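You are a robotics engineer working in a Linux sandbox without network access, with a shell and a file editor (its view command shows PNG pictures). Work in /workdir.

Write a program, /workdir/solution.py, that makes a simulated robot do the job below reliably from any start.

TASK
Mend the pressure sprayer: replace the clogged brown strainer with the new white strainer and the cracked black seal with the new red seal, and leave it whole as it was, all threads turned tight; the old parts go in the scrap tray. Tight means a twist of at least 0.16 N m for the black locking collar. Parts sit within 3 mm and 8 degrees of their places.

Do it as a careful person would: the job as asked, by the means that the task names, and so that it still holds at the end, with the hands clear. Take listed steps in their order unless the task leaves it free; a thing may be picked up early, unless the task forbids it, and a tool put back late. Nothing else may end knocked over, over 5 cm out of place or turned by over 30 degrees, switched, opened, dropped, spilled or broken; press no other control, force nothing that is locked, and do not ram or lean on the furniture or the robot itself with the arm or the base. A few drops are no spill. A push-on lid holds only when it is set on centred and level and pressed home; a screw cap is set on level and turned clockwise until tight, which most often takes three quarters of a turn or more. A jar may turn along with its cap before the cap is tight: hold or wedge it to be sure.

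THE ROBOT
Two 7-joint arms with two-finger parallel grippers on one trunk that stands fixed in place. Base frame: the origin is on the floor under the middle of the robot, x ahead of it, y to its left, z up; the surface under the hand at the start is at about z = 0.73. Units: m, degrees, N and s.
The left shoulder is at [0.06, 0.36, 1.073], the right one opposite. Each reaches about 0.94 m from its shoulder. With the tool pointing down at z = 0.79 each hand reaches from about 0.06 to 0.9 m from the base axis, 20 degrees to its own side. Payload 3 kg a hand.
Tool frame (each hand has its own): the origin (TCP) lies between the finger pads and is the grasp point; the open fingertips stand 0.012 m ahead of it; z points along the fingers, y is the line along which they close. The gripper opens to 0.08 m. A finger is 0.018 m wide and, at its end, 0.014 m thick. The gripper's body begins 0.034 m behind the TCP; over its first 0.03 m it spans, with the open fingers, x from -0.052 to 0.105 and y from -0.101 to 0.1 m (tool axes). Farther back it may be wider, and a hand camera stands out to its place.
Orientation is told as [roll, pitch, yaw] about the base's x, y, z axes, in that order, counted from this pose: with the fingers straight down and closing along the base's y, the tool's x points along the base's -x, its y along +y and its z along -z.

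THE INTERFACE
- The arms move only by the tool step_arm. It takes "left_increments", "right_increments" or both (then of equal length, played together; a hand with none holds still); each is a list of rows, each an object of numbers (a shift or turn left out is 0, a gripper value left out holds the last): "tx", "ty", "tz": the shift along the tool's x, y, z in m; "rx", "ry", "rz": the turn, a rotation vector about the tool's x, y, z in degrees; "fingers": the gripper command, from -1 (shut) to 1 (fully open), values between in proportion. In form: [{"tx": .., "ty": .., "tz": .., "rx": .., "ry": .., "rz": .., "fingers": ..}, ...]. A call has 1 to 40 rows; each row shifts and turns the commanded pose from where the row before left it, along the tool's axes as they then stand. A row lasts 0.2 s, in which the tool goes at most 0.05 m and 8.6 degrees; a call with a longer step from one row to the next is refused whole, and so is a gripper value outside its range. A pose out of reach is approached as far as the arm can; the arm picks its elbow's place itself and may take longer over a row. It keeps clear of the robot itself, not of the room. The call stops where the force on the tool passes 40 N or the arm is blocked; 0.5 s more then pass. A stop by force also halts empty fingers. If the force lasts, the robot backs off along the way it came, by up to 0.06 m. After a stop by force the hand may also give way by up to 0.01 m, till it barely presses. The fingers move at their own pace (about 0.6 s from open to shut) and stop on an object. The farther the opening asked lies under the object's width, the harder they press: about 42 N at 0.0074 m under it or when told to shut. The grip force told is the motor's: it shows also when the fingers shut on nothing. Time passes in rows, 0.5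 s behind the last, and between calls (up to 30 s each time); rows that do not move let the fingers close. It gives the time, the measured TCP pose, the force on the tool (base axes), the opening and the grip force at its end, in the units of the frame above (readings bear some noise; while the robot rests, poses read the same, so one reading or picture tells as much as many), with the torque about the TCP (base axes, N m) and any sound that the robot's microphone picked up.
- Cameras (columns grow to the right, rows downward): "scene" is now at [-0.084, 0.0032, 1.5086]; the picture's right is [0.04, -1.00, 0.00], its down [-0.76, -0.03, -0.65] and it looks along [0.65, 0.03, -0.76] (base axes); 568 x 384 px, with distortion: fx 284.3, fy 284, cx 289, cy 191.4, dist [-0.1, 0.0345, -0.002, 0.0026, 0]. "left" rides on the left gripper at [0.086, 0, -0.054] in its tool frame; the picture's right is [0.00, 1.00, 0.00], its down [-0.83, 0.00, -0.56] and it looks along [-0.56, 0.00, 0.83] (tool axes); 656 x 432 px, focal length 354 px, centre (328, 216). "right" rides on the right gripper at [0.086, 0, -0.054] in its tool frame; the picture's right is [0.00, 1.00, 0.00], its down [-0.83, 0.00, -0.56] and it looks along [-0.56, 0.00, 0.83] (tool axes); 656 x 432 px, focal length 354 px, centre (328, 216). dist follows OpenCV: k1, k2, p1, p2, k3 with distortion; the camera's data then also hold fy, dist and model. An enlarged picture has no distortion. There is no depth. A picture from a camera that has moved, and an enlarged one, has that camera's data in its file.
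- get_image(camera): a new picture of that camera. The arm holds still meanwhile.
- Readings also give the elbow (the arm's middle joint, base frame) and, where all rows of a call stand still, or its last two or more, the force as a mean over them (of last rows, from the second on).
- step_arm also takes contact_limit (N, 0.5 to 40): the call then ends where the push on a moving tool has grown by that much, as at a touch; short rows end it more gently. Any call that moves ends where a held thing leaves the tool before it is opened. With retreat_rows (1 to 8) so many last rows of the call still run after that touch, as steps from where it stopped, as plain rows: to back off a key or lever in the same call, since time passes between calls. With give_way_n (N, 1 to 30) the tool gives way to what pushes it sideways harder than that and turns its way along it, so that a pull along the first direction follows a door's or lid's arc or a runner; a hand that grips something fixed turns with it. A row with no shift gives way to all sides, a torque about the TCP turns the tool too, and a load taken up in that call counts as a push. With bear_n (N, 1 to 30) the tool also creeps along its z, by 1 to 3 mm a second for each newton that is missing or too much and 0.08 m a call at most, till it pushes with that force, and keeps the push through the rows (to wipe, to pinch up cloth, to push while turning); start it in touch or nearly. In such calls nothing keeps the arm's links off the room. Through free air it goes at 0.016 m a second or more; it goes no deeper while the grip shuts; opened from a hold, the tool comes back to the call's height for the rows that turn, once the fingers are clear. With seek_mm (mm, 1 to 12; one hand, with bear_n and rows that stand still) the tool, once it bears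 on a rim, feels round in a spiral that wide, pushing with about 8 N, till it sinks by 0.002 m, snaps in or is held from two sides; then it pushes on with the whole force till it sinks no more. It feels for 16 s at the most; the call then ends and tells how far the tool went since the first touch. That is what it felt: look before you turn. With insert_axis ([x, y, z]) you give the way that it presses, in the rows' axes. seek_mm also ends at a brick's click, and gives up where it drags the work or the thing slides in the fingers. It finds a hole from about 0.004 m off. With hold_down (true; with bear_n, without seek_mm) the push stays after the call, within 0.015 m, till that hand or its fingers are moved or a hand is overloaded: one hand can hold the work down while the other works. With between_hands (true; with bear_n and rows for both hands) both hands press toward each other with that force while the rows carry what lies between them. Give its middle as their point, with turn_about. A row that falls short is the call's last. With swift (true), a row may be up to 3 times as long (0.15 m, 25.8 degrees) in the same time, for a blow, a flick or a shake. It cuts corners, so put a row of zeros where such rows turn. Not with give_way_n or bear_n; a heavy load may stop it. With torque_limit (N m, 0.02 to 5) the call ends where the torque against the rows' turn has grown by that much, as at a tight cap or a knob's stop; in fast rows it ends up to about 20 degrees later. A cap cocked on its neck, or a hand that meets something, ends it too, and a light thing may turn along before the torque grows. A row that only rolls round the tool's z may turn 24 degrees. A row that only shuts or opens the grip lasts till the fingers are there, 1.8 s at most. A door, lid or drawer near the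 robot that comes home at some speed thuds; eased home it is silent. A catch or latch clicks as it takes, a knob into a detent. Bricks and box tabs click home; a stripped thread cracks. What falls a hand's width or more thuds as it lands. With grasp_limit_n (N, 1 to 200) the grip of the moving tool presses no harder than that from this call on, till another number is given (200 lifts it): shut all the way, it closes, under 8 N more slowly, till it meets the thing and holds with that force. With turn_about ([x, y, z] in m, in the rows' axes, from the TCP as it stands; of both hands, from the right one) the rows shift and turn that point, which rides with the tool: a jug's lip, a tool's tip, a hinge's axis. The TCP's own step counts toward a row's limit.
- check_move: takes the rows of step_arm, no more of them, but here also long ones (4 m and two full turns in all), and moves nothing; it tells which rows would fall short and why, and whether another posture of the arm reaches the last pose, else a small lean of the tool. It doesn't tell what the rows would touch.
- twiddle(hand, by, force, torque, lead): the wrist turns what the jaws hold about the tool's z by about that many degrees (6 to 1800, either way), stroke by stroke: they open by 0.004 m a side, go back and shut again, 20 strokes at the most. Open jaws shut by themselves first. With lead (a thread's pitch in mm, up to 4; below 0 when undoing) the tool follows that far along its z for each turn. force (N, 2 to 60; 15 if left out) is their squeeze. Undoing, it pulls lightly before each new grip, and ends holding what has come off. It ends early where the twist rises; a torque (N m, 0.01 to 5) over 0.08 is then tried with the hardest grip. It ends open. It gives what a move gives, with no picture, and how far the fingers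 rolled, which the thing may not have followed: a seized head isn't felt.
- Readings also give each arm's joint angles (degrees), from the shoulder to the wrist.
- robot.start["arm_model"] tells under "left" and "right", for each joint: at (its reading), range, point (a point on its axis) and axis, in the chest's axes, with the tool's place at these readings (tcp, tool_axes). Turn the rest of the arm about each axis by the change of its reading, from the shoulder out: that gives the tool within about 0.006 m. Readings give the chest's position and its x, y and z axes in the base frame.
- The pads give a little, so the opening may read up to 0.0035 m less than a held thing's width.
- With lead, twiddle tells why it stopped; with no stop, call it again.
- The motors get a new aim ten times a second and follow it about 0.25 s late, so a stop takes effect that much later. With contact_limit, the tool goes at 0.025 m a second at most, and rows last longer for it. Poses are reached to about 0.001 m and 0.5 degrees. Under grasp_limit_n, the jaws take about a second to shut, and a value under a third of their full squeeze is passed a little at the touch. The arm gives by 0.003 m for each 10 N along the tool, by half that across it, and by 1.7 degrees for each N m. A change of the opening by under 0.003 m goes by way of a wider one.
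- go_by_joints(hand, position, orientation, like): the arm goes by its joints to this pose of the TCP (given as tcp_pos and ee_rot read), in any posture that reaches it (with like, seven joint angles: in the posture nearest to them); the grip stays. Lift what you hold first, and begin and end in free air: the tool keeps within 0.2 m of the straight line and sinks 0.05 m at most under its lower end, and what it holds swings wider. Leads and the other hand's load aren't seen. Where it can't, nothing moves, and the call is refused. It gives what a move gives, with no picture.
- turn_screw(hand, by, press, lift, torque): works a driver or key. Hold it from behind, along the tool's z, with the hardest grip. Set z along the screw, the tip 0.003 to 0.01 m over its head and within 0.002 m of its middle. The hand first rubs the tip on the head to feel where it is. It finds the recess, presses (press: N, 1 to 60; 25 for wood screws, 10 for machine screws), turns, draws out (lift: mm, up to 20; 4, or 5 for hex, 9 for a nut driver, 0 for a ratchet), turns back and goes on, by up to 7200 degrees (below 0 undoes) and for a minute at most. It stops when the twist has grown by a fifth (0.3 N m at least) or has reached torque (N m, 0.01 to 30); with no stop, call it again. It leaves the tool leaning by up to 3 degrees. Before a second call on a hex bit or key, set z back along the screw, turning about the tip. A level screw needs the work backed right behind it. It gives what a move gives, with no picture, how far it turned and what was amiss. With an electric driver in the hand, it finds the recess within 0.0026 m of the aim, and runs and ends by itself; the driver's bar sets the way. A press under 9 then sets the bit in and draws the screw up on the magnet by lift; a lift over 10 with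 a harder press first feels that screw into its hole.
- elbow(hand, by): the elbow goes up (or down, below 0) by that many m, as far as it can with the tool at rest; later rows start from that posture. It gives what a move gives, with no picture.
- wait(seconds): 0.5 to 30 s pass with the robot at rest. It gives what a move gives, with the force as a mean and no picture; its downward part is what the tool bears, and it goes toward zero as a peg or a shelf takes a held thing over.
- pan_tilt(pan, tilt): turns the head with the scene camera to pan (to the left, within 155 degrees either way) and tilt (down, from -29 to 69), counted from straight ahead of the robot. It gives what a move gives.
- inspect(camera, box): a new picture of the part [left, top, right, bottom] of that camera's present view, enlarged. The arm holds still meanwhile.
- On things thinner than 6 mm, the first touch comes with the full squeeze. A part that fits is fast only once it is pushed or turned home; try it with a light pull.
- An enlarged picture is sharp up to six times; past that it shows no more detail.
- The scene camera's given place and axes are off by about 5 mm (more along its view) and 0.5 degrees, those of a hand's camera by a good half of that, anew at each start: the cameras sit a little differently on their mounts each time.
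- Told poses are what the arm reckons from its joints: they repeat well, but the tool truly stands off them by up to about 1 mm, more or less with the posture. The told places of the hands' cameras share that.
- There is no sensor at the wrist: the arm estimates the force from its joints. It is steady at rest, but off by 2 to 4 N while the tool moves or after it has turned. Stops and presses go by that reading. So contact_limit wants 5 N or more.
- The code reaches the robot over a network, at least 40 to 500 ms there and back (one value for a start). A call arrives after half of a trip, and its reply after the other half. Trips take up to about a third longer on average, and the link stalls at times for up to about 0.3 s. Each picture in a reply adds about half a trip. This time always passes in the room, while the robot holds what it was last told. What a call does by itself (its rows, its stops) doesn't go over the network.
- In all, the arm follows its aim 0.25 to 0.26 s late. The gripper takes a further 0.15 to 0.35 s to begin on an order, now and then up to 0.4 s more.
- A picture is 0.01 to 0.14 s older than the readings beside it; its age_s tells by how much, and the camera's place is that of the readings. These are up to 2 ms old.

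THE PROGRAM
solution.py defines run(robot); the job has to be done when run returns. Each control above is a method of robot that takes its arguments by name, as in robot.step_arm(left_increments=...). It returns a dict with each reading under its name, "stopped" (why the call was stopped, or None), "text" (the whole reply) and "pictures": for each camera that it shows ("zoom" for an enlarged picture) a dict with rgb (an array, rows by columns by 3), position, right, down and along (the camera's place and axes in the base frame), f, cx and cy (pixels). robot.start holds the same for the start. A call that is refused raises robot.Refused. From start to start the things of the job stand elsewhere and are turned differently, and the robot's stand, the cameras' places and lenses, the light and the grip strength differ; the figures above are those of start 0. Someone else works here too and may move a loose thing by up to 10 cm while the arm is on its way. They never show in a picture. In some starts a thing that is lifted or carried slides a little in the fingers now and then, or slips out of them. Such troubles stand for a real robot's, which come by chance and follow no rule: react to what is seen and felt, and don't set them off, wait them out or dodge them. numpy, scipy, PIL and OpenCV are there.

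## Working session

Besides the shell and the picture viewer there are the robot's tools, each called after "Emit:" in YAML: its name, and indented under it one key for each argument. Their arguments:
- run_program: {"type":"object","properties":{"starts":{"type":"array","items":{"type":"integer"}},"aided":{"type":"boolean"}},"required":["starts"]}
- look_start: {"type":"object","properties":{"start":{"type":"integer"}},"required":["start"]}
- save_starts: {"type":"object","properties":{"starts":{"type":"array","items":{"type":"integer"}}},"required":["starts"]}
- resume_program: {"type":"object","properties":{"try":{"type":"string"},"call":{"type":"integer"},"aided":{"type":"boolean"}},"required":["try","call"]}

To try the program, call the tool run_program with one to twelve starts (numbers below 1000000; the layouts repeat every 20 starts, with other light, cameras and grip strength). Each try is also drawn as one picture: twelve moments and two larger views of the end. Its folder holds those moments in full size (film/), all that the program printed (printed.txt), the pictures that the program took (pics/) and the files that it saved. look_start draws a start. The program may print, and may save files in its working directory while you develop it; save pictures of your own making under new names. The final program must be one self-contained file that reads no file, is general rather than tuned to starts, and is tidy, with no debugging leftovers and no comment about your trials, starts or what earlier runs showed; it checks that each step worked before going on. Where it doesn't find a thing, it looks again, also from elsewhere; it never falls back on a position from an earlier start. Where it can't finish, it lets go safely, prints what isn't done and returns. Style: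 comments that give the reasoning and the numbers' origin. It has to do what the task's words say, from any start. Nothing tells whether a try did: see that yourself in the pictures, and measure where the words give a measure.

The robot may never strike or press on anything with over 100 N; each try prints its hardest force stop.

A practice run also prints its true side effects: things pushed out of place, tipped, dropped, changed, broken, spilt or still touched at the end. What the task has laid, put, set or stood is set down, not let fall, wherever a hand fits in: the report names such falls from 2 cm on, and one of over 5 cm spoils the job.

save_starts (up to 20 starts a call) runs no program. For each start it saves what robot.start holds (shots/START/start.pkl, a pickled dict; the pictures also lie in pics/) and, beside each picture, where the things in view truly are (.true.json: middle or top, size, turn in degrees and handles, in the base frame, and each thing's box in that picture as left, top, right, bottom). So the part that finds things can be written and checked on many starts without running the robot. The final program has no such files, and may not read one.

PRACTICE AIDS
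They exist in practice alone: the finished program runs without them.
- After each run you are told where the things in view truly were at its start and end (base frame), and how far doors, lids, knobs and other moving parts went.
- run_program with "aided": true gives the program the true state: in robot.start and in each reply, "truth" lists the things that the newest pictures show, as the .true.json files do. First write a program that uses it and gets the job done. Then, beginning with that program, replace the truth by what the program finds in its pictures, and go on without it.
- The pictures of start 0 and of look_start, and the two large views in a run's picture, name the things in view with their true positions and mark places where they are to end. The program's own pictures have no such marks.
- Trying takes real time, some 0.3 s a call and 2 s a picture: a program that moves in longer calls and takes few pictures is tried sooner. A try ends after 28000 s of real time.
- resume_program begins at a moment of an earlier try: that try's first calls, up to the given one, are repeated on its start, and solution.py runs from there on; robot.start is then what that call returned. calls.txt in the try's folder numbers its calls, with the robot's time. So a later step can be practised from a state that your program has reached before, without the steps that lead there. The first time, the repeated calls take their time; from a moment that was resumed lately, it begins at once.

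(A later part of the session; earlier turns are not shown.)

```bash
cd /workdir && cat src/d_hands.py
```

```text
# ---------------------------------------------------------------------------- the robot

FINGERS_DOWN = np.diag([-1.0, 1.0, -1.0])
FINGERTIP = 12 * MM             # ahead of the TCP
PAD = 9 * MM                    # half a side of the square pads, which end at the fingertips
PALM = 34 * MM                  # behind the TCP
WIDE_OPEN = 80 * MM
PLAY = 9 * MM                   # of each open finger beside a part: three times the error of a look from afar
WHOLE = 10.0                    # a picture's size that asks for the camera's whole view


class Trouble(Exception):
    """A step cannot be finished."""


class Mishap(Exception):
    """A try at a step went wrong, and another may work."""


def tool_axes(yaw):
    return spin(UP, yaw) @ FINGERS_DOWN


def turnings(pose):
    """A pose turned all round its own axis, in steps of 15 degrees."""
    return [Pose(pose.foot, pose.axes @ spin(UP, turn)) for turn in range(0, 360, 15)]


def grip_at(height, lean):
    """The tool's pose in a part's axes, with the pads' middle at a height; at lean 0 it comes from the top."""
    axes = spin(Y, lean) @ FINGERS_DOWN
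    return Pose(UP * height - axes[:, 2] * (FINGERTIP - PAD), axes)


def top_grip(tips, lean):
    """The same, given by the height that the pads' lowest corner reaches."""
    return grip_at(tips + PAD * (np.cos(np.radians(lean)) + abs(np.sin(np.radians(lean)))), lean)


def gripped(tool, pose):
    """A part's pose in the tool's axes once the closing fingers have squared and centred it."""
    grip = tool.inverse() @ pose
    between = grip.at(-grip.foot @ grip.up)
    return grip.turned(swing(grip.up, grip.up * (X + UP)), between).shifted(-between * Y)


def opening(radius, play=PLAY):
    """The opening that leaves so much play on each side of a part."""
    return min(2 * (radius + play), WIDE_OPEN)


def hand_boxes(width):
    """The hand as boxes in the tool's axes: four for the fingers, then body, camera, its plug and wrist."""
    half = width / MM / 2
    finger = [[(-9.5, half, -6), (9.5, half + 14, 12)], [(-11, half, -34), (11, half + 25, -6)]]
    mirrored = [[(a[0], -b[1], a[2]), (b[0], -a[1], b[2])] for a, b in finger]
    return np.array(finger + mirrored + [
        [(-23, -102, -60), (23, 102, -34)], [(-32, -102, -110), (32, 102, -60)], [(23, -15, -100), (106, 15, -40)],
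        [(-52, -22, -98), (-23, 22, -52)], [(-48, -48, -260), (48, 48, -110)]]) * MM


@functools.lru_cache(maxsize=None)
def hand_points(width):
    boxes = hand_boxes(width)
    return np.vstack([box_points(boxes[:4], 7 * MM), box_points(boxes[4:], 15 * MM)])


def enlarge(robot, name, whole, point, size):
    """A picture `size` m high around a point of a camera's whole view; enlarged ones have no distortion."""
    limits = np.array(whole.rgb.shape[1::-1], float)
    half = np.clip(size * whole.scale(point) / limits[1], 1 / 6, 1) * limits / 2    # sharp up to six times
    middle = np.clip(whole.project(point), half, limits - half)
    box = [round(float(v)) for v in np.r_[middle - half, middle + half]]
    return robot.inspect(camera=name, box=box)["pictures"]["zoom"]


class Head:
    """The scene camera. It is off by some 15 mm at the table, so it only tells the hands where to look."""

    def __init__(self, robot):
        self.robot = robot
        self.whole = View(robot.start["pictures"]["scene"])
        self.green = USUAL_GREEN

    def turn(self, pan, tilt):
        self.robot.pan_tilt(pan=pan, tilt=tilt)
        self.whole = View(self.robot.get_image(camera="scene")["pictures"]["scene"])

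    def look(self, point, size):
        return View(enlarge(self.robot, "scene", self.whole, point, size), green=self.green)


class Arm:
    """An arm's joints, by the robot's own model.

    Left to itself the arm lets its elbow wander from move to move, as far as the wall. So for each
    long move the posture is worked out here, with the elbow straight up (the third joint at 0).
    """

    RADIUS = 52 * MM            # of the forearm

    def __init__(self, start, name, tool):
        model = start["arm_model"][name]
        chest = Pose(start["chest position"], np.transpose(start["chest axes"]))
        self.first_joints, self.first_tool = np.array(model["at"]), tool
        self.points, self.axes = chest.to_world(np.array(model["point"])), model["axis"] @ chest.axes.T
        self.bounds = np.transpose(model["range"]) + [[6], [-6]]
        self.bounds[0, 1] = -62             # with the upper arm farther back, any swing throws the elbow wide
        self.bounds[0, 3] = 40              # off the stretched elbow, where short moves need wide swings
        # Toward the wrist the forearm bends to the robot's middle, along the sixth joint's axis.
        inward = -self.axes[5] * np.sign(self.axes[5, 1] * self.points[0, 1])
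        bend = np.array([(0, 0), (40, 0), (80, 0), (70, 60), (50, 120), (0, 180)]) * MM
        self.balls = self.points[5] + bend @ [inward, unit(self.points[3] - self.points[5])]
        self.wall = -np.inf                 # its y, once the board is found

    def links(self, joints):
        """How the chest and each link stand against the start."""
        turns = Rotation.from_rotvec(self.axes * (joints - self.first_joints)[:, None], degrees=True).as_matrix()
        links = [Pose(np.zeros(3))]
        for turn, point in zip(turns, self.points):
            links.append(links[-1] @ Pose(point - turn @ point, turn))
        return links

    def forearm(self, joints):
        """The middles of the balls that make up the forearm's front half."""
        return self.links(joints)[5].to_world(self.balls)

    def wall_gap(self, links):
        """The room between the wall and the elbow, which is 0.11 m in radius."""
        return links[3].to_world(self.points[3])[1] - self.wall - 0.11

    def posture(self, pose, guess):
        """The joint angles for a tool pose with the elbow 40 mm off the wall, or None."""
        def misses(joints):
            links = self.links(joints)
            tool = links[-1] @ self.first_tool
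            return np.r_[(tool.foot - pose.foot) / (5 * MM), rotvec(tool.axes @ pose.axes.T),
                         min(self.wall_gap(links) - 0.04, 0) / (5 * MM), 0.05 * joints[2]]

        guess = np.clip(guess, *self.bounds)
        joints = guess + least_squares(lambda change: misses(guess + change), np.zeros(7), x_scale=15,
                                       bounds=self.bounds - guess, method="dogbox", max_nfev=20).x
        return joints if np.abs(misses(joints)[:-1]).max() < 0.3 and abs(joints[2]) < 35 else None


class Hand:
    """One arm with its gripper and camera.

    `aim` is the commanded pose and `pose` the measured one; `part` is what it holds, and `grip`
    that part's pose in the tool's axes. `offset` makes up for this arm's error of reckoning.
    """

    def __init__(self, robot, name):
        self.robot, self.name = robot, name
        self.side = 1 if name == "left" else -1
        self.offset = np.zeros(3)
        self.part = self.grip = None
        self.read(robot.start)
        self.aim, self.held_width = self.pose, 0.0
        self.barred = []                    # places that the wrist could not be brought to
        self.arm = Arm(robot.start, name, self.pose)
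        self.shoulder = self.arm.points[1]
        self.lens = robot.start["pictures"][name]
        self.mount = self.pose.inverse() @ camera_of(self.lens)
        self.green = USUAL_GREEN
        # Out of the other arm's way and of the scene camera's sight of the board.
        self.home = Pose(self.shoulder + [0.27, 0.01 * self.side, 0.09], tool_axes(-60 * self.side))

    def read(self, reply):
        turn = Rotation.from_euler("xyz", reply[self.name + "_ee_rot"], degrees=True).as_matrix()
        self.pose = Pose(reply[self.name + "_tcp_pos"] + self.offset, turn @ FINGERS_DOWN)
        self.width, self.joints = reply[self.name + "_gripper_width"], reply[self.name + "_joint angles"]
        self.stopped = reply["stopped"] or ""
        return reply

    def bearing(self, point):
        """The yaw at which the camera is on the shoulder's side of a point."""
        reach = point - self.shoulder
        return np.degrees(np.arctan2(reach[1], reach[0]))

    def easy_yaw(self, point):
        """The yaw at which the last joint (-209 to 119 degrees, mirrored on the left) is mid-range."""
        return self.bearing(point) - 45 * self.side

    def angles(self, pose):
        """A pose's tilt and yaw, counted so that no way between two poses crosses the last joint's stop."""
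        tilt = swing(-UP, pose.up)
        easy = self.easy_yaw(pose.foot)
        yaw = rotvec(tilt.T @ pose.axes @ FINGERS_DOWN)[2]
        return np.r_[rotvec(tilt)[:2], (yaw - easy + 180) % 360 - 180 + easy]

    def twist(self, pose):
        """About how far the last joint is from mid-range at a pose."""
        return abs(self.angles(pose)[2] - self.easy_yaw(pose.foot))

    def roll_to(self, pose):
        return abs(self.angles(pose)[2] - self.angles(self.aim)[2])

    def wrist(self, pose):
        """The wrist's middle: by the arm's model 0.207 m behind the TCP and 0.088 m to the shoulder's side."""
        behind = pose.at(-0.207)
        inward = self.shoulder - behind
        return behind + 0.088 * unit(inward - pose.up * (inward @ pose.up))

    def may_reach(self, pose):
        """A quick guess: upper arm and forearm span 0.72 m, and the last joint has 164 degrees each way."""
        return np.linalg.norm(self.wrist(pose) - self.shoulder) < 0.705 and self.twist(pose) < 145

    def posture(self, pose):
        """The joints for a pose, sought from those of a hand that points down; the left arm's are mirrored."""
        bearing, yaw = -self.side * self.bearing(pose.foot), -self.side * self.angles(pose)[2]
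        return self.arm.posture(pose, [bearing, 0, 0, 110, 0, 70, bearing - yaw])

    def fly(self, goal):
        """Go through free air. Where the elbow would swing to the wall, the hand goes by way of a place farther out."""
        joints = self.posture(goal)
        path = [] if joints is None else np.linspace(self.joints, joints, 9)
        if any(self.arm.wall_gap(self.arm.links(joints)) < 0.028 for joints in path):
            outward = unit(at_height(self.aim.foot + goal.foot - 2 * self.shoulder, 0))
            place = at_height(self.shoulder + 0.55 * outward, self.home.foot[2])
            self.move_joints(Pose(place, tool_axes(self.easy_yaw(place))))
        self.move_joints(goal)

    def move_joints(self, goal):
        """Go by the joints, into the posture with the elbow up; straight, if that is refused."""
        joints = self.posture(goal)
        if joints is None:
            raise Mishap(f"the {self.name} arm does not reach that far")
        orientation = Rotation.from_matrix(goal.axes @ FINGERS_DOWN).as_euler("xyz", degrees=True)
        try:
            self.read(self.robot.go_by_joints(hand=self.name, position=(goal.foot - self.offset).tolist(),
                                              orientation=orientation.tolist(), like=joints.tolist()))
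            arrived = not self.stopped
            self.aim = goal if arrived else self.pose
            self.mind_part()
        except self.robot.Refused:
            arrived = self.move(goal)
        if not arrived:
            self.barred.append(self.wrist(goal))
            raise Mishap(f"the {self.name} arm was held up on its way")

    def rows(self, poses, pace, turn=8.4, roll=20):
        """The rows from the aim through the poses, each of `pace` m and `turn` (rolling: `roll`) degrees at most."""
        rows, last = [], self.aim
        for goal in poses:
            start, way = last.foot, goal.foot - last.foot
            first = self.angles(last)
            change = self.angles(goal) - first
            only_rolls = np.allclose(np.r_[change[:2], np.cross(way, goal.up)], 0) and np.linalg.norm(way) < PITCH
            turned = np.linalg.norm(change[:2]) + abs(change[2])
            count = int(np.ceil(max(np.linalg.norm(way) / pace, turned / (roll if only_rolls else turn)) - 1e-6))
            for share in np.arange(1, count + 1) / max(count, 1):
                *tilt, yaw = first + change * share
                tilt = Rotation.from_rotvec([*tilt, 0], degrees=True).as_matrix()
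                pose = Pose(start + way * share, tilt @ tool_axes(yaw))
                step = last.inverse() @ pose
                numbers = np.round(np.r_[step.foot, rotvec(step.axes)], 7).tolist()
                rows.append(dict(zip(("tx", "ty", "tz", "rx", "ry", "rz"), numbers)))
                last = pose
        return rows

    def play(self, rows, **options):
        """Run rows; False if they were stopped or fell short."""
        for first in range(0, len(rows), 40):
            increments = {self.name + "_increments": rows[first:first + 40]}
            try:
                reply = self.read(self.robot.step_arm(**increments, **options))
            except self.robot.Refused as refusal:
                raise Mishap(f"a move of the {self.name} hand was refused") from refusal
            if self.stopped or "out of reach" in reply["text"]:
                return False
        return True

    def move(self, *poses, pace=0.045, roll=20, **options):
        """Go straight from pose to pose; False if the hand did not get there."""
        start = self.aim
        arrived = self.play(self.rows(poses, pace, roll=roll), **options)
        self.aim = poses[-1] if arrived else self.pose
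        if not arrived and "row's line" in self.stopped:        # a touch leaves the aim on its line
            way = unit(poses[-1].foot - start.foot)
            self.aim = start.shifted(way * (way @ (self.pose.foot - start.foot)))
        self.mind_part()
        return arrived

    def go(self, *poses, **options):
        """A move that has to arrive."""
        if not self.move(*poses, **options):
            raise Mishap(f"the {self.name} hand was held up on its way")

    def feel(self, way, limit=8, slow=6 * MM):
        """Shift until a touch; gives the length left over. The last `slow` m go at 10 mm a second.

        The limit in N is about twice the error of the force reading on the move.
        """
        goal = self.aim.shifted(way)
        length = np.linalg.norm(way)
        if length <= slow or self.move(goal.shifted(-unit(way) * slow), pace=5 * MM, contact_limit=limit):
            self.move(goal, pace=2 * MM, contact_limit=limit)
        return unit(way) @ (goal.foot - self.pose.foot)

    def rest(self, seconds=0.5):
        """Let the arm settle. Counting the next move from where it truly is takes out the servos' lag."""
        self.read(self.robot.wait(seconds=seconds))
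        self.aim = self.pose
        self.mind_part()

    def mind_part(self):
        """Notice a slip. The fingers then open, as they may have closed on something else."""
        if self.part and ("left the tool" in self.stopped or self.width < self.held_width - 12 * MM):
            part, self.part = self.part, None
            part.lost_at = self.pose.foot
            self.open(self.held_width + 6 * MM)
            raise Mishap(f"the {part.name} slipped out of the fingers")

    def open(self, width=WIDE_OPEN):
        self.play([{"fingers": 2 * min(float(width) / WIDE_OPEN, 1.0) - 1}])

    def shut(self, radius, squeeze=25):
        """Close the fingers; False unless they stop at that radius (the pads give up to 3.5 mm).

        The squeeze in N spares the thin plastic, and still holds against the push of a touch.
        """
        self.play([{"fingers": -1}], grasp_limit_n=squeeze)
        return -4 * MM < self.width - 2 * radius < 3 * MM

    def hold(self, part, pose):
        """Note that the fingers hold a part, which is at that pose now."""
        self.part, self.grip, self.held_width = part, gripped(self.pose, pose), self.width
        part.pose, part.taken = None, True

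    def release(self):
        """Let go of the part where it is."""
        self.part.pose, self.part = self.pose @ self.grip, None
        self.open(self.width + 14 * MM)

    def resting(self, axes, spot):
        """The tool's pose nearest to `axes` in which the held part would rest on a spot."""
        shape, up = self.part.shape, axes @ self.grip.up
        axes = swing(up, max(self.part.rests, key=lambda rest: rest @ up)) @ axes
        held = Pose(np.zeros(3), axes) @ self.grip
        lowest = min(shape.lowest(held), lowest_corner(hand_boxes(self.width), axes))
        return Pose(spot - at_height(held.to_world(shape.middle), lowest), axes)

    def look(self, point, size):
        """An enlarged view around a point. The camera is placed by the tool's pose and the calibrated mount."""
        self.rest()
        camera = self.pose @ self.mount
        fingers = [(self.pose, low - MM, high + MM) for low, high in hand_boxes(self.width)[:4]]
        return View(enlarge(self.robot, self.name, View(self.lens, camera), point, size), camera, fingers, self.green)

    def check_grip(self, view, others=()):
        """Measure the held part anew: it may have slid down, or pivoted between the pads."""
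        shape, held = self.part.shape, self.pose @ self.grip
        poses = [held.turned(spin(self.pose.axes[:, 1], a), self.pose.foot) for a in range(-15, 16, 3)]
        shifts = lattice((8 * MM, 0, 8 * MM), MM) @ self.pose.axes.T - 5 * MM * self.pose.up * self.pose.up[2]
        _, held = best_match([view], shape, poses, shifts, 0.7 * MM, others)
        fit = Fit([view], shape, held, (2 * MM, 0.5 * MM, 2 * MM), 3, others, axes=self.pose.axes)
        if fit.share > FOUND:
            self.grip = self.pose.inverse() @ fit.pose
```

```bash
cd /workdir && cat src/e_bench.py; cat tools/dbg.py; cat tools/nominal.py; cat mk py
```

```text
# ---------------------------------------------------------------------------- the work place

class Bench:
    """What is known of the work place: the board with the tank, the tray and the parts."""

    def __init__(self, board, parts):
        self.board, self.parts = board, parts
        self.tray = self.leaflet = None     # the leaflet's pose is kept in the board's axes

    @property
    def neck(self):
        """The middle of the neck's rim."""
        return Pose(self.board.at(NECK_HEIGHT))

    @property
    def stand(self):
        return Pose(self.board.to_world(STAND_PLACE))

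    def seat(self, part):
        return self.neck.shifted(UP * part.seat)

    def stack(self):
        """The parts on the tank, from below."""
        return [p for p in self.parts if p.pose and apart(p.pose.foot, self.neck.foot) < 15 * MM]

    def on_board(self, points, margin=0.0):
        local, (low, high) = self.board.to_local(points)[..., :2], BOARD_CORNERS[::2, :2] * MM
        return np.all((local > low + margin) & (local < high - margin), axis=-1)

    def in_tray(self, points):
        if not self.tray:
            return np.zeros(points.shape[:-1], bool)
        return np.all(np.abs(self.tray.to_local(points)[..., :2]) < TRAY_BOXES[0, 1, :2], axis=-1)

    def floor(self, points):
        """The height of the table, the board or the tray's floor under points."""
        return (self.board.foot[2] - BOARD_THICKNESS * ~self.on_board(points)
                + TRAY_BOXES[0, 1, 2] * self.in_tray(points))

    def roofed(self, points):
        """Whether any of the points would meet the handle or the wand on its way straight up."""
        return box_distance(OVERHANGS * [(1, 1, 0), (1, 1, 1)], self.board.to_local(points)) < 5 * MM

    def solids(self, without=None):
        """The things that may hide a part."""
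        parts = [(p.shape, p.pose) for p in self.parts if p.pose and p is not without]
        return [(TANK, self.neck), (STAND, self.stand)] + parts

    def green_in(self, view):
        """The board's colour in a view: that of the greener places where the board should be."""
        points = self.board.to_world(lattice((0.13, 0.3, 0), 0.01))
        points = points[view.sees(points, self.solids())]
        if len(points) < 300:
            return view.green
        colours = sample(view.smooth, view.project(points))
        greenness = colours[:, 1] / (colours[:, 0] + 1)
        return np.median(colours[greenness > np.percentile(greenness, 60)], axis=0)

    def see_tray(self, view):
        """Look for the tray near where it was, or all over the board: a rim with no bare floor inside it."""
        tile, bare, found = 0.08, view.bare(), []
        shifts = lattice((tile / 2, tile / 2, 0), 3 * MM)
        inside = lattice((0.081, 0.051, 0), 0.01) + TRAY.middle
        if self.tray:
            guesses = [self.tray.turned(spin(UP, a), self.tray.foot) for a in (-5, 0, 5)]
        else:
            places = self.board.to_world(lattice((0.17, 0.33, 0), tile))
            guesses = [Pose(place, spin(UP, a)) for place in places[view.sees(places)] for a in range(0, 180, 5)]
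        for guess in guesses:
            scores = match([view], TRAY, guess, shifts, 2.5 * MM)
            scores -= sample(bare, view.shifted(guess.to_world(inside), shifts)).mean(axis=1)
            found.append((scores.max(), guess.shifted(shifts[scores.argmax()])))
        self.tray = None
        poses = [pose.turned(spin(UP, a), pose.foot) for score, pose in best_first(found)[:3] if score > 0
                 for a in range(-3, 4)]
        if poses:
            _, pose = best_match([view], TRAY, poses, lattice((4 * MM, 4 * MM, 0), MM), MM)
            fit = Fit([view], TRAY, pose, (5 * MM, 5 * MM, 0.5 * MM), (0, 0, 5), self.solids(), grade=0.6 * MM)
            if fit.share * fit.count > 0.55 * len(TRAY.lines[0]):       # over half of the whole rim
                self.tray = fit.pose
        return self.tray is not None

    def see_leaflet(self, view):
        """Find about where the leaflet stands behind the board."""
        tile = 0.08
        places = self.board.to_world(lattice((0.1, 0.25, 0), tile) + [0.25, 0, -BOARD_THICKNESS])
        guesses = [Pose(place, spin(UP, a)) for place in places for a in range(-36, 37, 2)]
        _, pose = best_match([view], LEAFLET, guesses, lattice((tile / 2, tile / 2, 0), 5 * MM), 5 * MM, self.solids())
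        self.leaflet = self.board.inverse() @ pose

    def leaflet_face(self, views):
        """Points all over the leaflet, just where the views show it; none if they don't."""
        guess = self.board @ self.leaflet
        guesses = [guess.turned(spin(UP, a), guess.foot) for a in range(-6, 7)]
        _, pose = best_match(views, LEAFLET, guesses, lattice((0.03, 0.03, 0), 3 * MM), 3 * MM, self.solids())
        fit = Fit(views, LEAFLET, pose, (5 * MM, 5 * MM, 0.5 * MM), (0, 0, 2), self.solids(), reach=4 * MM, grade=MM)
        return fit.pose.to_world(LEAFLET_FACE) if fit.share > SURE else np.empty((0, 3))

    def spot(self, view, part, attitudes):
        """Where a view may show a part at rest, as (score, pose).

        Tile by tile, each attitude is tried at the places where the part's colour shows. Bare floor
        around a find raises its score, which sets real parts apart from those printed on the leaflet.
        """
        shape, tile, found = part.shape, 0.06, []
        mask, bare = view.mask(part.colour), view.bare()
        shifts = lattice((tile / 2, tile / 2, 0), 3 * MM)
        around = np.array([spin(UP, a) @ X for a in range(0, 360, 15)]) * (shape.height / 2 + shape.radius)
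        poses = [Pose(-axes @ shape.middle, axes) for axes in attitudes]
        poses = [pose.shifted(-UP * shape.lowest(pose)) for pose in poses]
        tints = np.array([pose.to_world(part.tint[::len(part.tint) // 12]) for pose in poses])
        centres = self.board.foot + lattice((0.37, 0.61, 0), tile)
        centres[:, 2] = self.floor(centres)
        centres = np.vstack([centres, self.board.to_world(PERCHES)])
        for centre in centres[view.sees(centres)]:
            shown = sample(mask, view.shifted(centre + tints.reshape(-1, 3), shifts))
            fitting = shown.reshape(len(shifts), *tints.shape[:2]).mean(axis=2).T > 0.5
            tried = [best_match([view], shape, [pose.shifted(centre)], shifts[fits], 2 * MM)
                     for pose, fits in zip(poses, fitting) if fits.any()]
            for score, pose in best_first(tried)[:2]:
                if score > 0.2:
                    pose = Fit([view], shape, pose, 3 * MM, 5, reach=4 * MM).pose
                    score = match([view], shape, pose, np.zeros((1, 3)), MM)[0]
                    score *= min(1.0, tint_share([view], part, pose) / 0.6)
                    score *= 0.6 + 0.4 * sample(bare, view.project(pose.at(shape.height / 2) + around)).mean()
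                    found.append((score, pose))
        return best_first(found)

    def see_loose(self, views, part):
        """Note where several views agree that a loose part is, with more than half of its edges."""
        others = self.solids(part)
        guesses = (pose for attitudes in (part.attitudes[:2], part.attitudes[2:]) for view in views[:3]
                   for _, pose in self.spot(view, part, attitudes)[:2])
        for guess in itertools.chain([part.pose] if part.pose else [], guesses):
            _, guess = best_match(views, part.shape, [guess], lattice([6 * MM] * 3, 2 * MM), 1.5 * MM, others)
            fit = Fit(views, part.shape, guess, 3 * MM, 5, others, reach=3 * MM, grade=0.5 * MM)
            if min(fit.score, fit.share) > 0.55:
                part.pose = fit.pose
                return


class Room:
    """The free room around a point.

    A ray that ends on bare board or table has met nothing, and above it all is taken to be free.
    What no ray has cleared counts as filled, so solid things need not be known to be avoided.
    """

    CELL = 5 * MM
    REACH = 0.3                 # a leaning hand with its wrist

    def __init__(self, bench, views, centre, without=None):
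        cells = centre + lattice((self.REACH + MM, self.REACH + MM, 0), self.CELL)
        size = (round(np.sqrt(len(cells))),) * 2
        cells[:, 2] = bench.board.foot[2]
        self.corner = cells[0]
        # Short of the board the table ends, so no ray can clear that side; only the robot is there.
        tops = np.where(bench.board.to_local(cells)[:, 0] < BOARD_CORNERS[0, 0] * MM, 0, TALLEST)
        for view in views:
            bare = view.bare()
            for level in np.arange(0, TALLEST, 2 * self.CELL):
                unknown = np.flatnonzero(tops > level)
                points = cells[unknown] + UP * level
                tops[unknown[view.sees(points) & (sample(bare, view.project(points)) > 0.5)]] = level
        # Known things enter with their true heights; the slivers left around them are no things.
        known = [bench.board.to_world(box_points(FIXTURES, 4 * MM)), bench.leaflet_face(views)]
        known += [bench.tray.to_world(box_points(TRAY_BOXES, 4 * MM))] if bench.tray else []
        known += [pose.to_world(shape.skin(spacing=3 * MM)) for shape, pose in bench.solids(without)]
        heights = self.relief(np.vstack(known), size)
        overhangs = bench.board.to_world(box_points(OVERHANGS, 4 * MM))
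        known += [overhangs] + [pose.to_world(shape.skin(spacing=3 * MM)) for shape, pose in bench.solids()]
        covered = ndimage.binary_dilation(ndimage.binary_fill_holes(self.relief(np.vstack(known), size) > -1))
        tops = ndimage.grey_opening(np.where(covered, 0, tops.reshape(size)), 2)
        self.tops = np.maximum(tops, heights)
        filled = np.arange(0, TALLEST + 0.1, self.CELL) < self.tops[..., None] + self.CELL / 2
        filled &= self.tops[..., None] > self.CELL      # the floor itself is minded by its exact height
        index = np.round((overhangs - self.corner) / self.CELL).astype(int)
        filled[tuple(index[np.all((index >= 0) & (index < filled.shape), axis=1)].T)] = True
        filled = ndimage.binary_fill_holes(filled)
        outside, inside = (ndimage.distance_transform_edt(mask) - 0.5 * mask for mask in (~filled, filled))
        self.distance = (outside - inside) * self.CELL

    def relief(self, points, size):
        """The highest of the points in each cell, or -1."""
        index = np.round((points - self.corner)[:, :2] / self.CELL).astype(int)
        inside = np.all((index >= 0) & (index < size), axis=1)
        heights = np.full(size, -1.0)
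        np.maximum.at(heights, tuple(index[inside].T), points[inside, 2] - self.corner[2])
        return heights

    def clearance(self, points):
        """The least distance from the points to anything that stands on the floor."""
        cells = (points - self.corner).T / self.CELL
        return ndimage.map_coordinates(self.distance, cells, order=1, mode="nearest").min()


import sys; sys.path.insert(0,'/workdir/dev'); sys.path.insert(0,'/workdir/tools')
from core import *
import pickle,json,glob,time
from cam import load
np.set_printoptions(precision=2,suppress=True,linewidth=170)
def draw(view,items,tag='',gamma=0.6,size=None,up=1):
    im=(255*(view.rgb/255)**gamma).astype('uint8').copy()
    if up!=1: im=cv2.resize(im,None,fx=up,fy=up,interpolation=cv2.INTER_CUBIC)
    for k,it in enumerate(items):
        for p in view.outline(*it)[1]:
            cv2.circle(im,tuple(np.int32(((p+.5)*up-.5)*16)),16,[(0,255,0),(255,0,255),(0,255,255),(255,255,0)][k%4],-1,cv2.LINE_AA,4)
    if size: im=cv2.resize(im,size,interpolation=cv2.INTER_AREA)
    cv2.putText(im,tag,(4,14),0,0.45,(255,255,0))
    return im
def sheet(ims,cols,out='/tmp/a.png'):
    h=max(i.shape[0] for i in ims); w=max(i.shape[1] for i in ims)
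    M=np.zeros(((len(ims)+cols-1)//cols*h,cols*w,3),'uint8')
    for k,i in enumerate(ims): M[k//cols*h:k//cols*h+i.shape[0],k%cols*w:k%cols*w+i.shape[1]]=i
    cv2.imwrite(out,M[...,::-1])
def ringres(shape,obs,reach=1*MM):
    """per outline corner / side: dr,dz (mm) that the pictures ask for. obs=[(view,pose,others)]"""
    acc={}
    for view,pose,others in obs:
        P,px,n=view.outline(shape,pose,others)
        if not len(P): continue
        m,c=view.nearest_edges(px,n,reach*view.scale(P[0]))
        L=pose.to_local(P); r=np.hypot(L[:,0],L[:,1]); out=unit(L*[1,1,0])@pose.axes.T
        J=np.einsum('ni,nij->nj',n,view.slopes(P))/view.scale(P[0]); m=m/view.scale(P[0])/MM
        for i in range(len(P)):
            d=np.hypot(*(shape.outline-[r[i],L[i,2]]).T); k=d.argmin()
            key=('ring',int(k),*np.round(shape.outline[k]/MM,1).tolist()) if d[k]<1e-6 else ('side',0,float(round(r[i]/MM,1)),0)
            acc.setdefault(key,[]).append((J[i]@out[i],J[i]@pose.up,m[i],c[i]))
    for key in sorted(acc):
        a=np.array(acc[key]); x=np.zeros(2)
        for it in range(8):
            e=a[:,2]-a[:,:2]@x; w=a[:,3]/(1+(e/0.25)**2)**2
            x=np.linalg.solve(a[:,:2].T@(a[:,:2]*w[:,None])+np.eye(2)*.3,a[:,:2].T@(w*a[:,2]))
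        print(key,'n',len(a),'dr,dz',x,'found %.2f'%np.mean((a[:,3]>.4)&(abs(e)<.3)))
def truth(s):
    T={}
    for f in glob.glob(f'/workdir/shots/{s%20}/pics/*.true.json'):
        d=json.load(open(f))
        for v in d.values():
            if isinstance(v,list):
                for t in v:
                    if isinstance(t,dict): T[t['name']]=t
    return T
import core
class Run:
    def __init__(s,n,st):
        s.d='/workdir/runs/%03d_start%d'%(n,st); s.R=pickle.load(open(s.d+'/rec.pkl','rb'))
        s.pics=sorted((f[:-4] for f in glob.glob(s.d+'/pics/*.png') if '/000_' not in f),key=lambda f:int(f.split('/')[-1].split('_')[0]))
    def view(s,v): return View(load(s.pics[v['seq']]),Pose(*v['cam']),[(Pose(*a),b,c) for a,b,c in v['blinds']],v['green'])
    def __getitem__(s,k):
        r=dict(s.R[k]); r['views']=[s.view(v) for v in r.get('views',[])]
        if 'shape' in r: r['shape']=getattr(core,r['shape']); r['others']=[(getattr(core,a),Pose(*p)) for a,p in r['others']]
        for k in ('pose','guess','first','board','tray'):
            if r.get(k) is not None: r[k]=Pose(*r[k])
        return type('R',(),r)
    def show(s,ks,cols=3,size=(420,277)):
        sheet([draw(v,[(r.shape,r.pose,r.others)] if hasattr(r,'shape') else [],'r%d'%k,size=size) for k in ks for r in [s[k]] for v in (r.views if r.who=='room' else r.views[-1:])],cols)
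def roomimg(tops,corner,pts=None,up=4):
    im=cv2.applyColorMap(np.uint8(np.clip(np.float32(tops),0,.26)/.26*255),cv2.COLORMAP_TURBO)[...,::-1]; im=np.ascontiguousarray(cv2.resize(im,None,fx=up,fy=up,interpolation=0))
    if pts is not None:
        for p in ((pts-corner)[:,:2]/.005+.5)*up: cv2.circle(im,(int(p[1]),int(p[0])),0,(255,255,255),-1)
    return np.ascontiguousarray(im[::-1,::-1])
class FR:
    Refused=Exception
    def __init__(s,n): s.start=pickle.load(open(f'/workdir/shots/{n%20}/start.pkl','rb'))
def scene_view(s):
    p=dict(FR(s).start['pictures']['scene'])
    K=np.array([[p.get('fx',p['f']),0,p['cx']-.5],[0,p.get('fy',p['f']),p['cy']-.5],[0,0,1]]); K2=K.copy(); K2[1,1]=K2[0,0]
    p['rgb']=cv2.undistort(p['rgb'],K,np.array(p['dist']),None,K2); return View(p)
def setup(n,st,k,name):
    R=Run(n,st); m=R[k]; J=Job(FR(st)); B=J.bench; B.board,B.tray=m.board,m.tray; J.left.arm.wall=J.right.arm.wall=B.board.foot[1]+WALL
    if hasattr(m,'leaflet'): B.leaflet=Pose(*m.leaflet)
    else: B.see_leaflet(scene_view(st))
    for p,q in zip(B.parts,m.parts): p.pose=q and Pose(*q)
    p=getattr(J,name); return R,J,p,m
def limits(J,p,room,n=8):
    N=J.bench.board.foot; out=[]
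    for c,pose,pts,rad,w in J.grasps(p):
        P=pose.to_world(pts); d=ndimage.map_coordinates(room.distance,((P-room.corner)/room.CELL).T,order=1,mode='nearest')
        out.append((d.min(),c,pose,pts[d.argmin()],P[d.argmin()],w))
    for d,c,pose,a,b,w in best_first(out)[:n]:
        def why(h):
            q=h.posture(pose) if J.may_take(h,pose) else None
            return 'x' if q is None else 'f%.0f%s'%((room.clearance(h.arm.forearm(q))-Arm.RADIUS)/MM,'+' if J.reaches(h,pose,room) else '-')
        print('%.1f cost %.1f'%(d/MM,c/MM),J.left.angles(pose).round(),'pt',(a/MM).round(),'world',((b-N)/MM).round(),[why(h) for h in (J.left,J.right)],J.way_out(room,p,pose,w))
from cover import *
def w(s):
    T=truth(s); J=Job(FR(s)); B=J.bench; N=np.array(T['black locking collar']['centre']); B.board=Pose([*N[:2],.738]); B.tray=Pose(B.board.foot+[-.072,-.205,0],spin(UP,90)); J.left.arm.wall=J.right.arm.wall=N[1]+WALL
    B.see_leaflet(scene_view(s)); B.leaflet_face=lambda v:(B.board@B.leaflet).to_world(LEAFLET_FACE)
    J.collar.pose=Pose(J.side_of_board(J.main)); J.pump.pose=B.stand; out='%2d '%s
    for p,k in ((J.new_strainer,'new white strainer'),(J.new_seal,'new red seal')):
        if k in T:
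            c=np.array(T[k]['centre']); 
            if p is J.new_seal or c[2]>.765: p.pose=Pose(c-p.shape.middle)
    for p in J.order:
        if p.pose:
            room=Room(B,[AllBare()],p.pose.foot,p); t0=time.time()
            try:
                h,g,r,wd=J.plan_grasp(p,room,True); way=J.way_out(room,p,g,wd)
                out+='| %s%3.0f %s p%.0f c%2.0f %s %.0fs '%(h.name[0],angle(g.up,-UP),'T' if from_top(g.inverse()@p.pose) else 'S',(wd/2-r)/MM,room.clearance(g.to_world(hand_points(wd)))/MM,'up' if apart(way,0*X)<1e-6 else 'sl',time.time()-t0)
            except Mishap: out+='| NONE '
        else: out+='| -- '
        p.pose=B.seat(p)
    return out
with Pool(2) as pool: print('\n'.join(pool.map(w,range(20))))
#!/bin/bash
# ./mk [extra dev files]: dev build with logging;  ./mk final: clean build
cd /workdir; ./build.sh
if [ "$1" = final ]; then cp dev/core.py solution.py; else cat dev/core.py dev/aid.py "$@" > solution.py; fi
cd /tmp && python3 -c "import solution" && wc -l /workdir/solution.py
#!/bin/bash
cd /workdir; ./build.sh; PYTHONPATH=$PYTHONPATH:/workdir/tools exec python3 "$@"
```

```bash
cd /workdir && cat dev/aid.py | head -120; cat dev/drop.py; cat tools/cover.py | head -30
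```

```text
# ---- dev helpers
import pickle, time as _time, sys as _sys
LOG=open('log.txt','w')
def fmt(x):
    if isinstance(x,np.ndarray): return '['+' '.join('%.1f'%v for v in x)+']'
    return '%.2f'%x if isinstance(x,(float,np.floating)) else str(x)
def log(*a):
    print('#%d %.0fs'%(SPY.n,SPY.t),*map(fmt,a),file=LOG,flush=True)
TRACK=[]
class Spy:
    def __init__(s,r):
        global SPY; SPY=s
        s.r=r; s.start=r.start; s.Refused=r.Refused; s.T={}; s.t=0; s.n=0; s.pic=0; s.fresh=set(); s.note(r.start); s.hook=None
    def note(s,x):
        s.fresh={t['name'] for t in x.get('truth') or []}
        for t in x.get('truth') or []:
            if 'centre' in t: s.T[t['name']]=t
        s.t=x.get('time_s',s.t); s.last=x
        if 'left_elbow' in x: TRACK.append([s.n,s.t]+[v for h in ('left','right') for k in ('_tcp_pos','_elbow','_joint angles') for v in x[h+k]])
    def __getattr__(s,k):
        def f(**kw):
            s.n+=1
            if s.hook: kw=s.hook(k,kw) or kw
            x=getattr(s.r,k)(**kw); s.note(x)
            for p in (x.get('pictures') or {}).values(): p['seq']=s.pic; s.pic+=1
            L=[l[:130] for l in x['text'].split('\n') if l and not l.startswith(('left_','right_','time_s','chest','head pan','left joints allow','right joints allow','stops so far','every row','hardest press'))]
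            if L and k not in ('inspect','get_image','wait'): log('     >',k,' | '.join(L).replace('the force on the tool changed by as much as was asked','TOUCH').split('; the commanded')[0])
            return x
        return f
NAMES={'old strainer':'brown strainer','new strainer':'white strainer','old seal':'black seal','new seal':'red seal','pump':'air pump','collar':'collar'}
def terr(part,pose):
    for n in SPY.fresh:
        if NAMES[part.name] in n and n in SPY.T: return 'err '+fmt((pose.to_world(part.shape.middle)-SPY.T[n]['centre'])/MM)+' ttilt %s'%SPY.T[n].get('tilt')
    return ''
REC=[]
def _p(p): return None if p is None else (p.foot.copy(),p.axes.copy())
def _v(v): return dict(seq=v.seq,cam=_p(v.camera),blinds=[(_p(a),b,c) for a,b,c in v.blinds],green=v.green)
def _s(s): return next(k for k,v in globals().items() if v is s)
_vi=View.__init__
def vi(self,picture,*a,**k): _vi(self,picture,*a,**k); self.seq=picture.get('seq')
View.__init__=vi
_fi=Fit.__init__; LAST=[None]
def fi(self,views,shape,pose,shift,turn,others=(),*a,**k):
    _fi(self,views,shape,pose,shift,turn,others,*a,**k); f=_sys._getframe(1); who=f.f_code.co_name; LAST[0]=self
    if who in ('spot',): return
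    REC.append(dict(who=who,n=SPY.n,views=[_v(v) for v in views],shape=_s(shape),guess=_p(pose),pose=_p(self.pose),share=self.share,score=self.score,others=[(_s(s),_p(p)) for s,p in others],
                    part=getattr(f.f_locals.get('part'),'name',None),first=_p(f.f_locals.get('guess')),truth={n:SPY.T[n] for n in SPY.fresh if n in SPY.T}))
    if who not in ('recognise','check_grip'): log('   fit r%d'%(len(REC)-1),who,_s(shape),self.share,(self.pose.foot-JOB.bench.neck.foot)/MM,'tilt',angle(self.pose.up,UP))
Fit.__init__=fi
_rec=recognise
def recognise(views,part,guess,reach,leans=(),others=(),**k):
    n=len(REC); r=_rec(views,part,guess,reach,leans,others,**k); i=max(range(n,len(REC)),key=lambda i:REC[i]['score']); F=REC[i]; p=Pose(*F['pose'])
    log('   rec r%d'%i,_sys._getframe(1).f_code.co_name,part.name,'OK' if r else 'NO',F['share'],'sc',*[x['score'] for x in REC[n:]],'tint',float(tint_share(views,part,p,others)),(p.foot-JOB.bench.neck.foot)/MM,'tilt',angle(p.up,UP),terr(part,p)); return r
_cg=Hand.check_grip
def cg(self,*a,**k):
    g=self.grip; r=_cg(self,*a,**k); log('   grip r%d'%(len(REC)-1),self.part.name,LAST[0].share,self.grip.foot/MM,'was',g.foot/MM,'lean',np.degrees(self.grip.up[:2]),terr(self.part,self.pose@self.grip)); return r
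Hand.check_grip=cg
def trace(cls,name,after=None):
    f=getattr(cls,name)
    def g(self,*a,**k):
        if not after: log(name,*[x.name for x in a if hasattr(x,'name')])
        try: r=f(self,*a,**k)
        except (Mishap,Trouble) as e:
            if not getattr(e,'seen',0): e.seen=1; log('!!!',type(e).__name__,e)
            raise
        if after: log('  ',name,*after(self,r,*a))
        return r
    setattr(cls,name,g)
for n in ('find','find_tray','pick_up','take','hand_over','put_down','lower_into','lift_off','unscrew','tighten','scrap','install','take_off_collar','take_out_pump','clear_hands','check_tray'): trace(Job,n)
trace(Hand,'feel',lambda h,r,*a:(np.linalg.norm(a[0])/MM,'left',r/MM,'off',(h.pose.foot-h.aim.foot)/MM,'F',np.array(SPY.last[h.name+'_ft_force'])))
trace(Hand,'shut',lambda h,r,*a:(h.name,r,h.width/MM))
trace(Job,'calibrate',lambda j,r,h:(h.name,r/MM,h.mount.foot/MM))
trace(Job,'turn_collar',lambda j,r,h,s,d,t:(d,'turned',h.angles(h.pose)[2]-h.angles(s)[2],'M',SPY.last[h.name+'_wrist_torque'][2],'F',np.array(SPY.last[h.name+'_ft_force'])))
def _ch(j,r,h,room,*a):
    REC.append(dict(who='room',views=[_v(v) for v in room.views],board=_p(j.bench.board),tray=_p(j.bench.tray),leaflet=_p(j.bench.leaflet),parts=[_p(p.pose) for p in j.bench.parts],tops=np.float16(room.tops),corner=room.corner,pts=r[1].to_world(r[2]).astype('float32') if r else None))
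    return ('r%d'%(len(REC)-1),h.name)+(('cost',r[0]/MM,'clear',room.clearance(r[1].to_world(r[2]))/MM,h.angles(r[1]),(r[1].foot-j.bench.board.foot)/MM,*([np.array(r[3:])/MM] if len(r)>4 else [])) if r else ('NONE',))
trace(Job,'choose',_ch)
trace(Job,'take',lambda j,r,h,p,pose,way,rad:('way',way))
_ri=Room.__init__
def ri(self,bench,views,*a,**k): _ri(self,bench,views,*a,**k); self.views=views
Room.__init__=ri
_ji=Job.__init__
def ji(self,robot):
    global JOB; JOB=self; _ji(self,robot)
Job.__init__=ji
_run=run
def run(robot):
    spy=Spy(robot)
    if 'INJECT' in globals(): INJECT(spy)
    try: _run(spy)
    finally: log('end cpu',_time.process_time(),[l for l in spy.last['text'].split('\n') if 'hardest' in l]); pickle.dump(REC,open('rec.pkl','wb')); np.save('track.npy',np.array(TRACK))

_co=Job.comes_off
def co(self,hand):
    am=np.argmin
    def spy(x,*a,**k):
        if isinstance(x,list) and len(x)==21: log('   comes_off rise',int(am(x))-2,'min %.3f at0 %.3f at7 %.3f max %.3f'%(min(x),x[2],x[9],max(x)))
        return am(x,*a,**k)
    np.argmin=spy
    try: r=_co(self,hand)
    finally: np.argmin=am
    log('   comes_off ->',r); return r
Job.comes_off=co


DROP_P=0.4; TRIES=6
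def INJECT(spy):
    rng=np.random.default_rng(int(spy.start['pictures']['scene']['rgb'].sum())); S=dict(left=None,done=set())
    _hold=Hand.hold
    def hold(self,part,pose):
        _hold(self,part,pose); key=(part.name,apart(pose.foot,JOB.bench.neck.foot)<.02 and not part.brought or part.name.startswith('old'))
        S['left']=None
        if key not in S['done'] and rng.random()<DROP_P: S['left']=int(rng.integers(4,20))
        S['done'].add(key)
    Hand.hold=hold
    _play=Hand.play
    def play(self,rows,**o):
        if self.part and S['left'] is not None and not o and rows and 'tx' in rows[0]:
            if len(rows)>=S['left']:
                k=S['left']; S['left']=None
                _play(self,rows[:k]); log('DROP',self.part.name,((self.pose@self.grip).foot-JOB.bench.board.foot)/MM)
                _play(self,[{'fingers':2*(self.width+.005)/.08-1}]); _play(self,[{'fingers':-1}]); self.stopped='the held thing left the tool'; return False
            S['left']-=len(rows)
        return _play(self,rows,**o)
    Hand.play=play
import os; os.environ['OMP_NUM_THREADS']=os.environ['OPENBLAS_NUM_THREADS']='1'
from dbg import *
from multiprocessing import Pool
cv2.setNumThreads(1)
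class AllBare:
    def bare(s): return np.ones((4,4),'float32')
    def sees(s,p): return np.ones(len(p),bool)
    def project(s,p): return np.ones((len(p),2))
SB=int(sys.argv[1]) if len(sys.argv)>1 else 0
def case(name,lying,seed):
    rng=np.random.default_rng(seed)
    J=Job(FR(3)); B=J.bench; B.board=Pose([.505,.14,.738]); B.tray=Pose(B.board.foot+[-.072,-.205,0],spin(UP,90)); J.right.arm.wall=.14+WALL; J.setbacks=SB
    B.leaflet_face=lambda v:Pose(B.board.foot+[.215,-.08,-.008]).to_world(LEAFLET_FACE)
    if name!='collar': J.collar.pose=Pose(B.board.foot+[-.05,.235,0])
    if name not in('collar','pump'): J.pump.pose=B.stand
    p=getattr(J,name)
    while 1:
        ax=p.attitudes[int(rng.integers(2,38)) if lying else int(rng.integers(2))]
        m=B.board.foot+[rng.uniform(-.13,.13),rng.uniform(-.22,.22),0]; m[2]=B.floor(m); pose=Pose(-ax@p.shape.middle,ax); pose=pose.shifted(m-UP*p.shape.lowest(pose)); P=pose.to_world(p.skin)
        if box_distance(np.vstack([FIXTURES,OVERHANGS]),B.board.to_local(P))>0 and np.hypot(*(P-B.stand.foot)[:,:2].T).min()>.018 and box_distance(TRAY_BOXES[1:],B.tray.to_local(P))>0 and (name=='collar' or np.hypot(*(P-J.collar.pose.foot)[:,:2].T).min()>.029): break
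    p.pose=pose; return J,p,Room(B,[AllBare()],m,p),P
def one(a):
    J,p,room,P=case(*a); B=J.bench; t0=time.time()
    try: h,g,*r=J.plan_grasp(p,room,False); ok=1
    except Mishap: ok=0
    return ok,P-B.board.foot,time.time()-t0
if __name__=='__main__':
  ims=[]
  with Pool(4) as pool:
    for name,lying in (('new_seal',0),('collar',0),('collar',1),('new_strainer',1),('pump',1)):
```

```bash
cd /workdir && tail -45 runs/024_start78/log.txt | cut -c1-220; echo; grep -n -B4 -A3 "joint 4" runs/024_start77/log.txt | cut -c1-420
```

```text
#371 528s    rec r118 take pump OK 0.83 sc 0.60 0.20 tint 0.96 [89.5 4.3 -162.9] tilt 88.60 err [1.4 -1.0 0.4] ttilt 89
#373 531s    feel 40.00 left -0.76 off [0.1 0.7 -0.8] F [0.7 -1.4 -1.5]
#374 533s    shut left True 25.40
#374 533s    take way [0.0 0.0 1.0]
#375 534s hand_over left
#376 537s DROP pump [58.3 14.1 270.9]
#377 538s      > step_arm heard: thud
#379 541s !!! Mishap the pump slipped out of the fingers
#379 541s install pump
#384 547s    rec r120 see_on_tank pump NO 0.30 sc 0.20 tint 0.03 [-6.4 13.5 -63.8] tilt 9.61 err [-131.5 -29.5 160.1] ttilt 89
#384 547s find pump
#388 551s    rec r122 shown pump NO 0.26 sc 0.13 0.16 tint 0.50 [88.3 21.8 -49.5] tilt 169.25 err [-52.3 -15.6 50.4] ttilt 89
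#388 551s    rec r123 shown pump OK 0.53 sc 0.54 0.27 tint 0.96 [68.9 17.6 -159.7] tilt 90.29 err [0.6 -0.6 1.7] ttilt 89
#391 555s    rec r125 shown pump OK 0.71 sc 0.64 0.22 tint 0.96 [70.6 16.0 -173.3] tilt 86.31 err [2.1 -2.2 -7.5] ttilt 89
#391 555s    fit r127 look_for PUMP 0.81 [68.8 20.3 -165.3] tilt 88.78
#391 555s install new seal
#395 560s    rec r128 see_on_tank new seal OK 0.92 sc 0.71 tint 0.99 [-0.6 0.5 6.1] tilt 0.15 err [-0.1 0.0 0.9] ttilt 0
#395 560s    fit r129 see_on_tank SEAL 0.91 [-0.6 0.5 6.2] tilt 0.22
#395 560s    fit r130 see_on_tank SEAL 0.92 [-0.6 0.4 6.0] tilt 0.00
#395 560s pick_up pump
#395 560s find pump
#399 564s    rec r131 shown pump OK 0.61 sc 0.61 0.25 tint 0.97 [69.6 20.7 -171.3] tilt 87.09 err [1.5 1.1 -6.3] ttilt 89
#402 568s    rec r133 shown pump OK 0.71 sc 0.64 0.27 tint 0.97 [69.1 19.1 -166.6] tilt 87.93 err [0.9 -0.1 -2.5] ttilt 89
#402 568s    fit r135 look_for PUMP 0.84 [68.5 20.6 -163.8] tilt 88.80
#429 602s    fit r136 leaflet_face LEAFLET 0.84 [242.1 -42.1 -183.2] tilt 0.00
#429 602s    choose r137 left cost 22.61 clear 20.29 [7.7 15.5 -145.9] [108.1 28.7 24.8] [13.5 49.0]
#432 624s take left pump
#434 625s    rec r138 take pump OK 0.84 sc 0.65 0.19 tint 0.97 [68.7 19.3 -163.0] tilt 88.68 err [0.8 -0.5 0.2] ttilt 89
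#436 629s    feel 40.00 left 0.46 off [0.2 -0.1 0.5] F [1.0 1.1 -0.7]
#437 631s    shut left True 28.60
#437 631s    take way [0.0 0.0 1.0]
#438 632s hand_over left
#465 671s    fit r140 leaflet_face LEAFLET 0.83 [246.7 -42.9 -183.9] tilt 0.00
#465 671s put_down left
#465 671s    choose r141 left NONE
#465 671s !!! Trouble there is no room to put the pump down
#465 671s clear_hands
#474 683s    fit r142 leaflet_face LEAFLET 0.99 [246.7 -42.6 -184.0] tilt 0.00
#474 683s put_down left
#474 683s    choose r143 left NONE
#474 683s !!! Trouble there is no room to put the pump down
#475 693s      > step_arm left hand out of reach, approached as far as the arm can: row 32 (row 32: joint 2, 4 at its end (1 is at the shoulder); short by 0
#475 693s    feel 371.43 left 218.03 off [0.0 0.0 0.0] F [-2.5 0.5 1.0]
#476 694s      > step_arm heard: thud
#479 700s end cpu 95.99 []

44-#97 161s    comes_off -> True
45-#98 163s put_down left
46-#98 163s    choose r29 left cost 0.00 clear 33.96 [-0.4 -0.4 -48.3] [-50.0 234.7 35.6]
47-#101 170s    grip r30 collar 0.92 [-0.4 0.1 35.9] was [0.7 0.0 35.6] lean [-0.2 -0.1] err [0.6 0.5 -0.4] ttilt 0
48:#102 171s      > step_arm left hand out of reach, approached as far as the arm can: row 1 (row 1: joint 4 at its end (1 is at the shoulder); short by 0.006 
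49-#102 171s !!! Mishap the left hand was held up on its way
50-#102 171s take_off_collar
51-#129 208s    fit r31 see_loose STRAINER 0.16 [-143.5 359.5 -180.9] tilt 2.38
```

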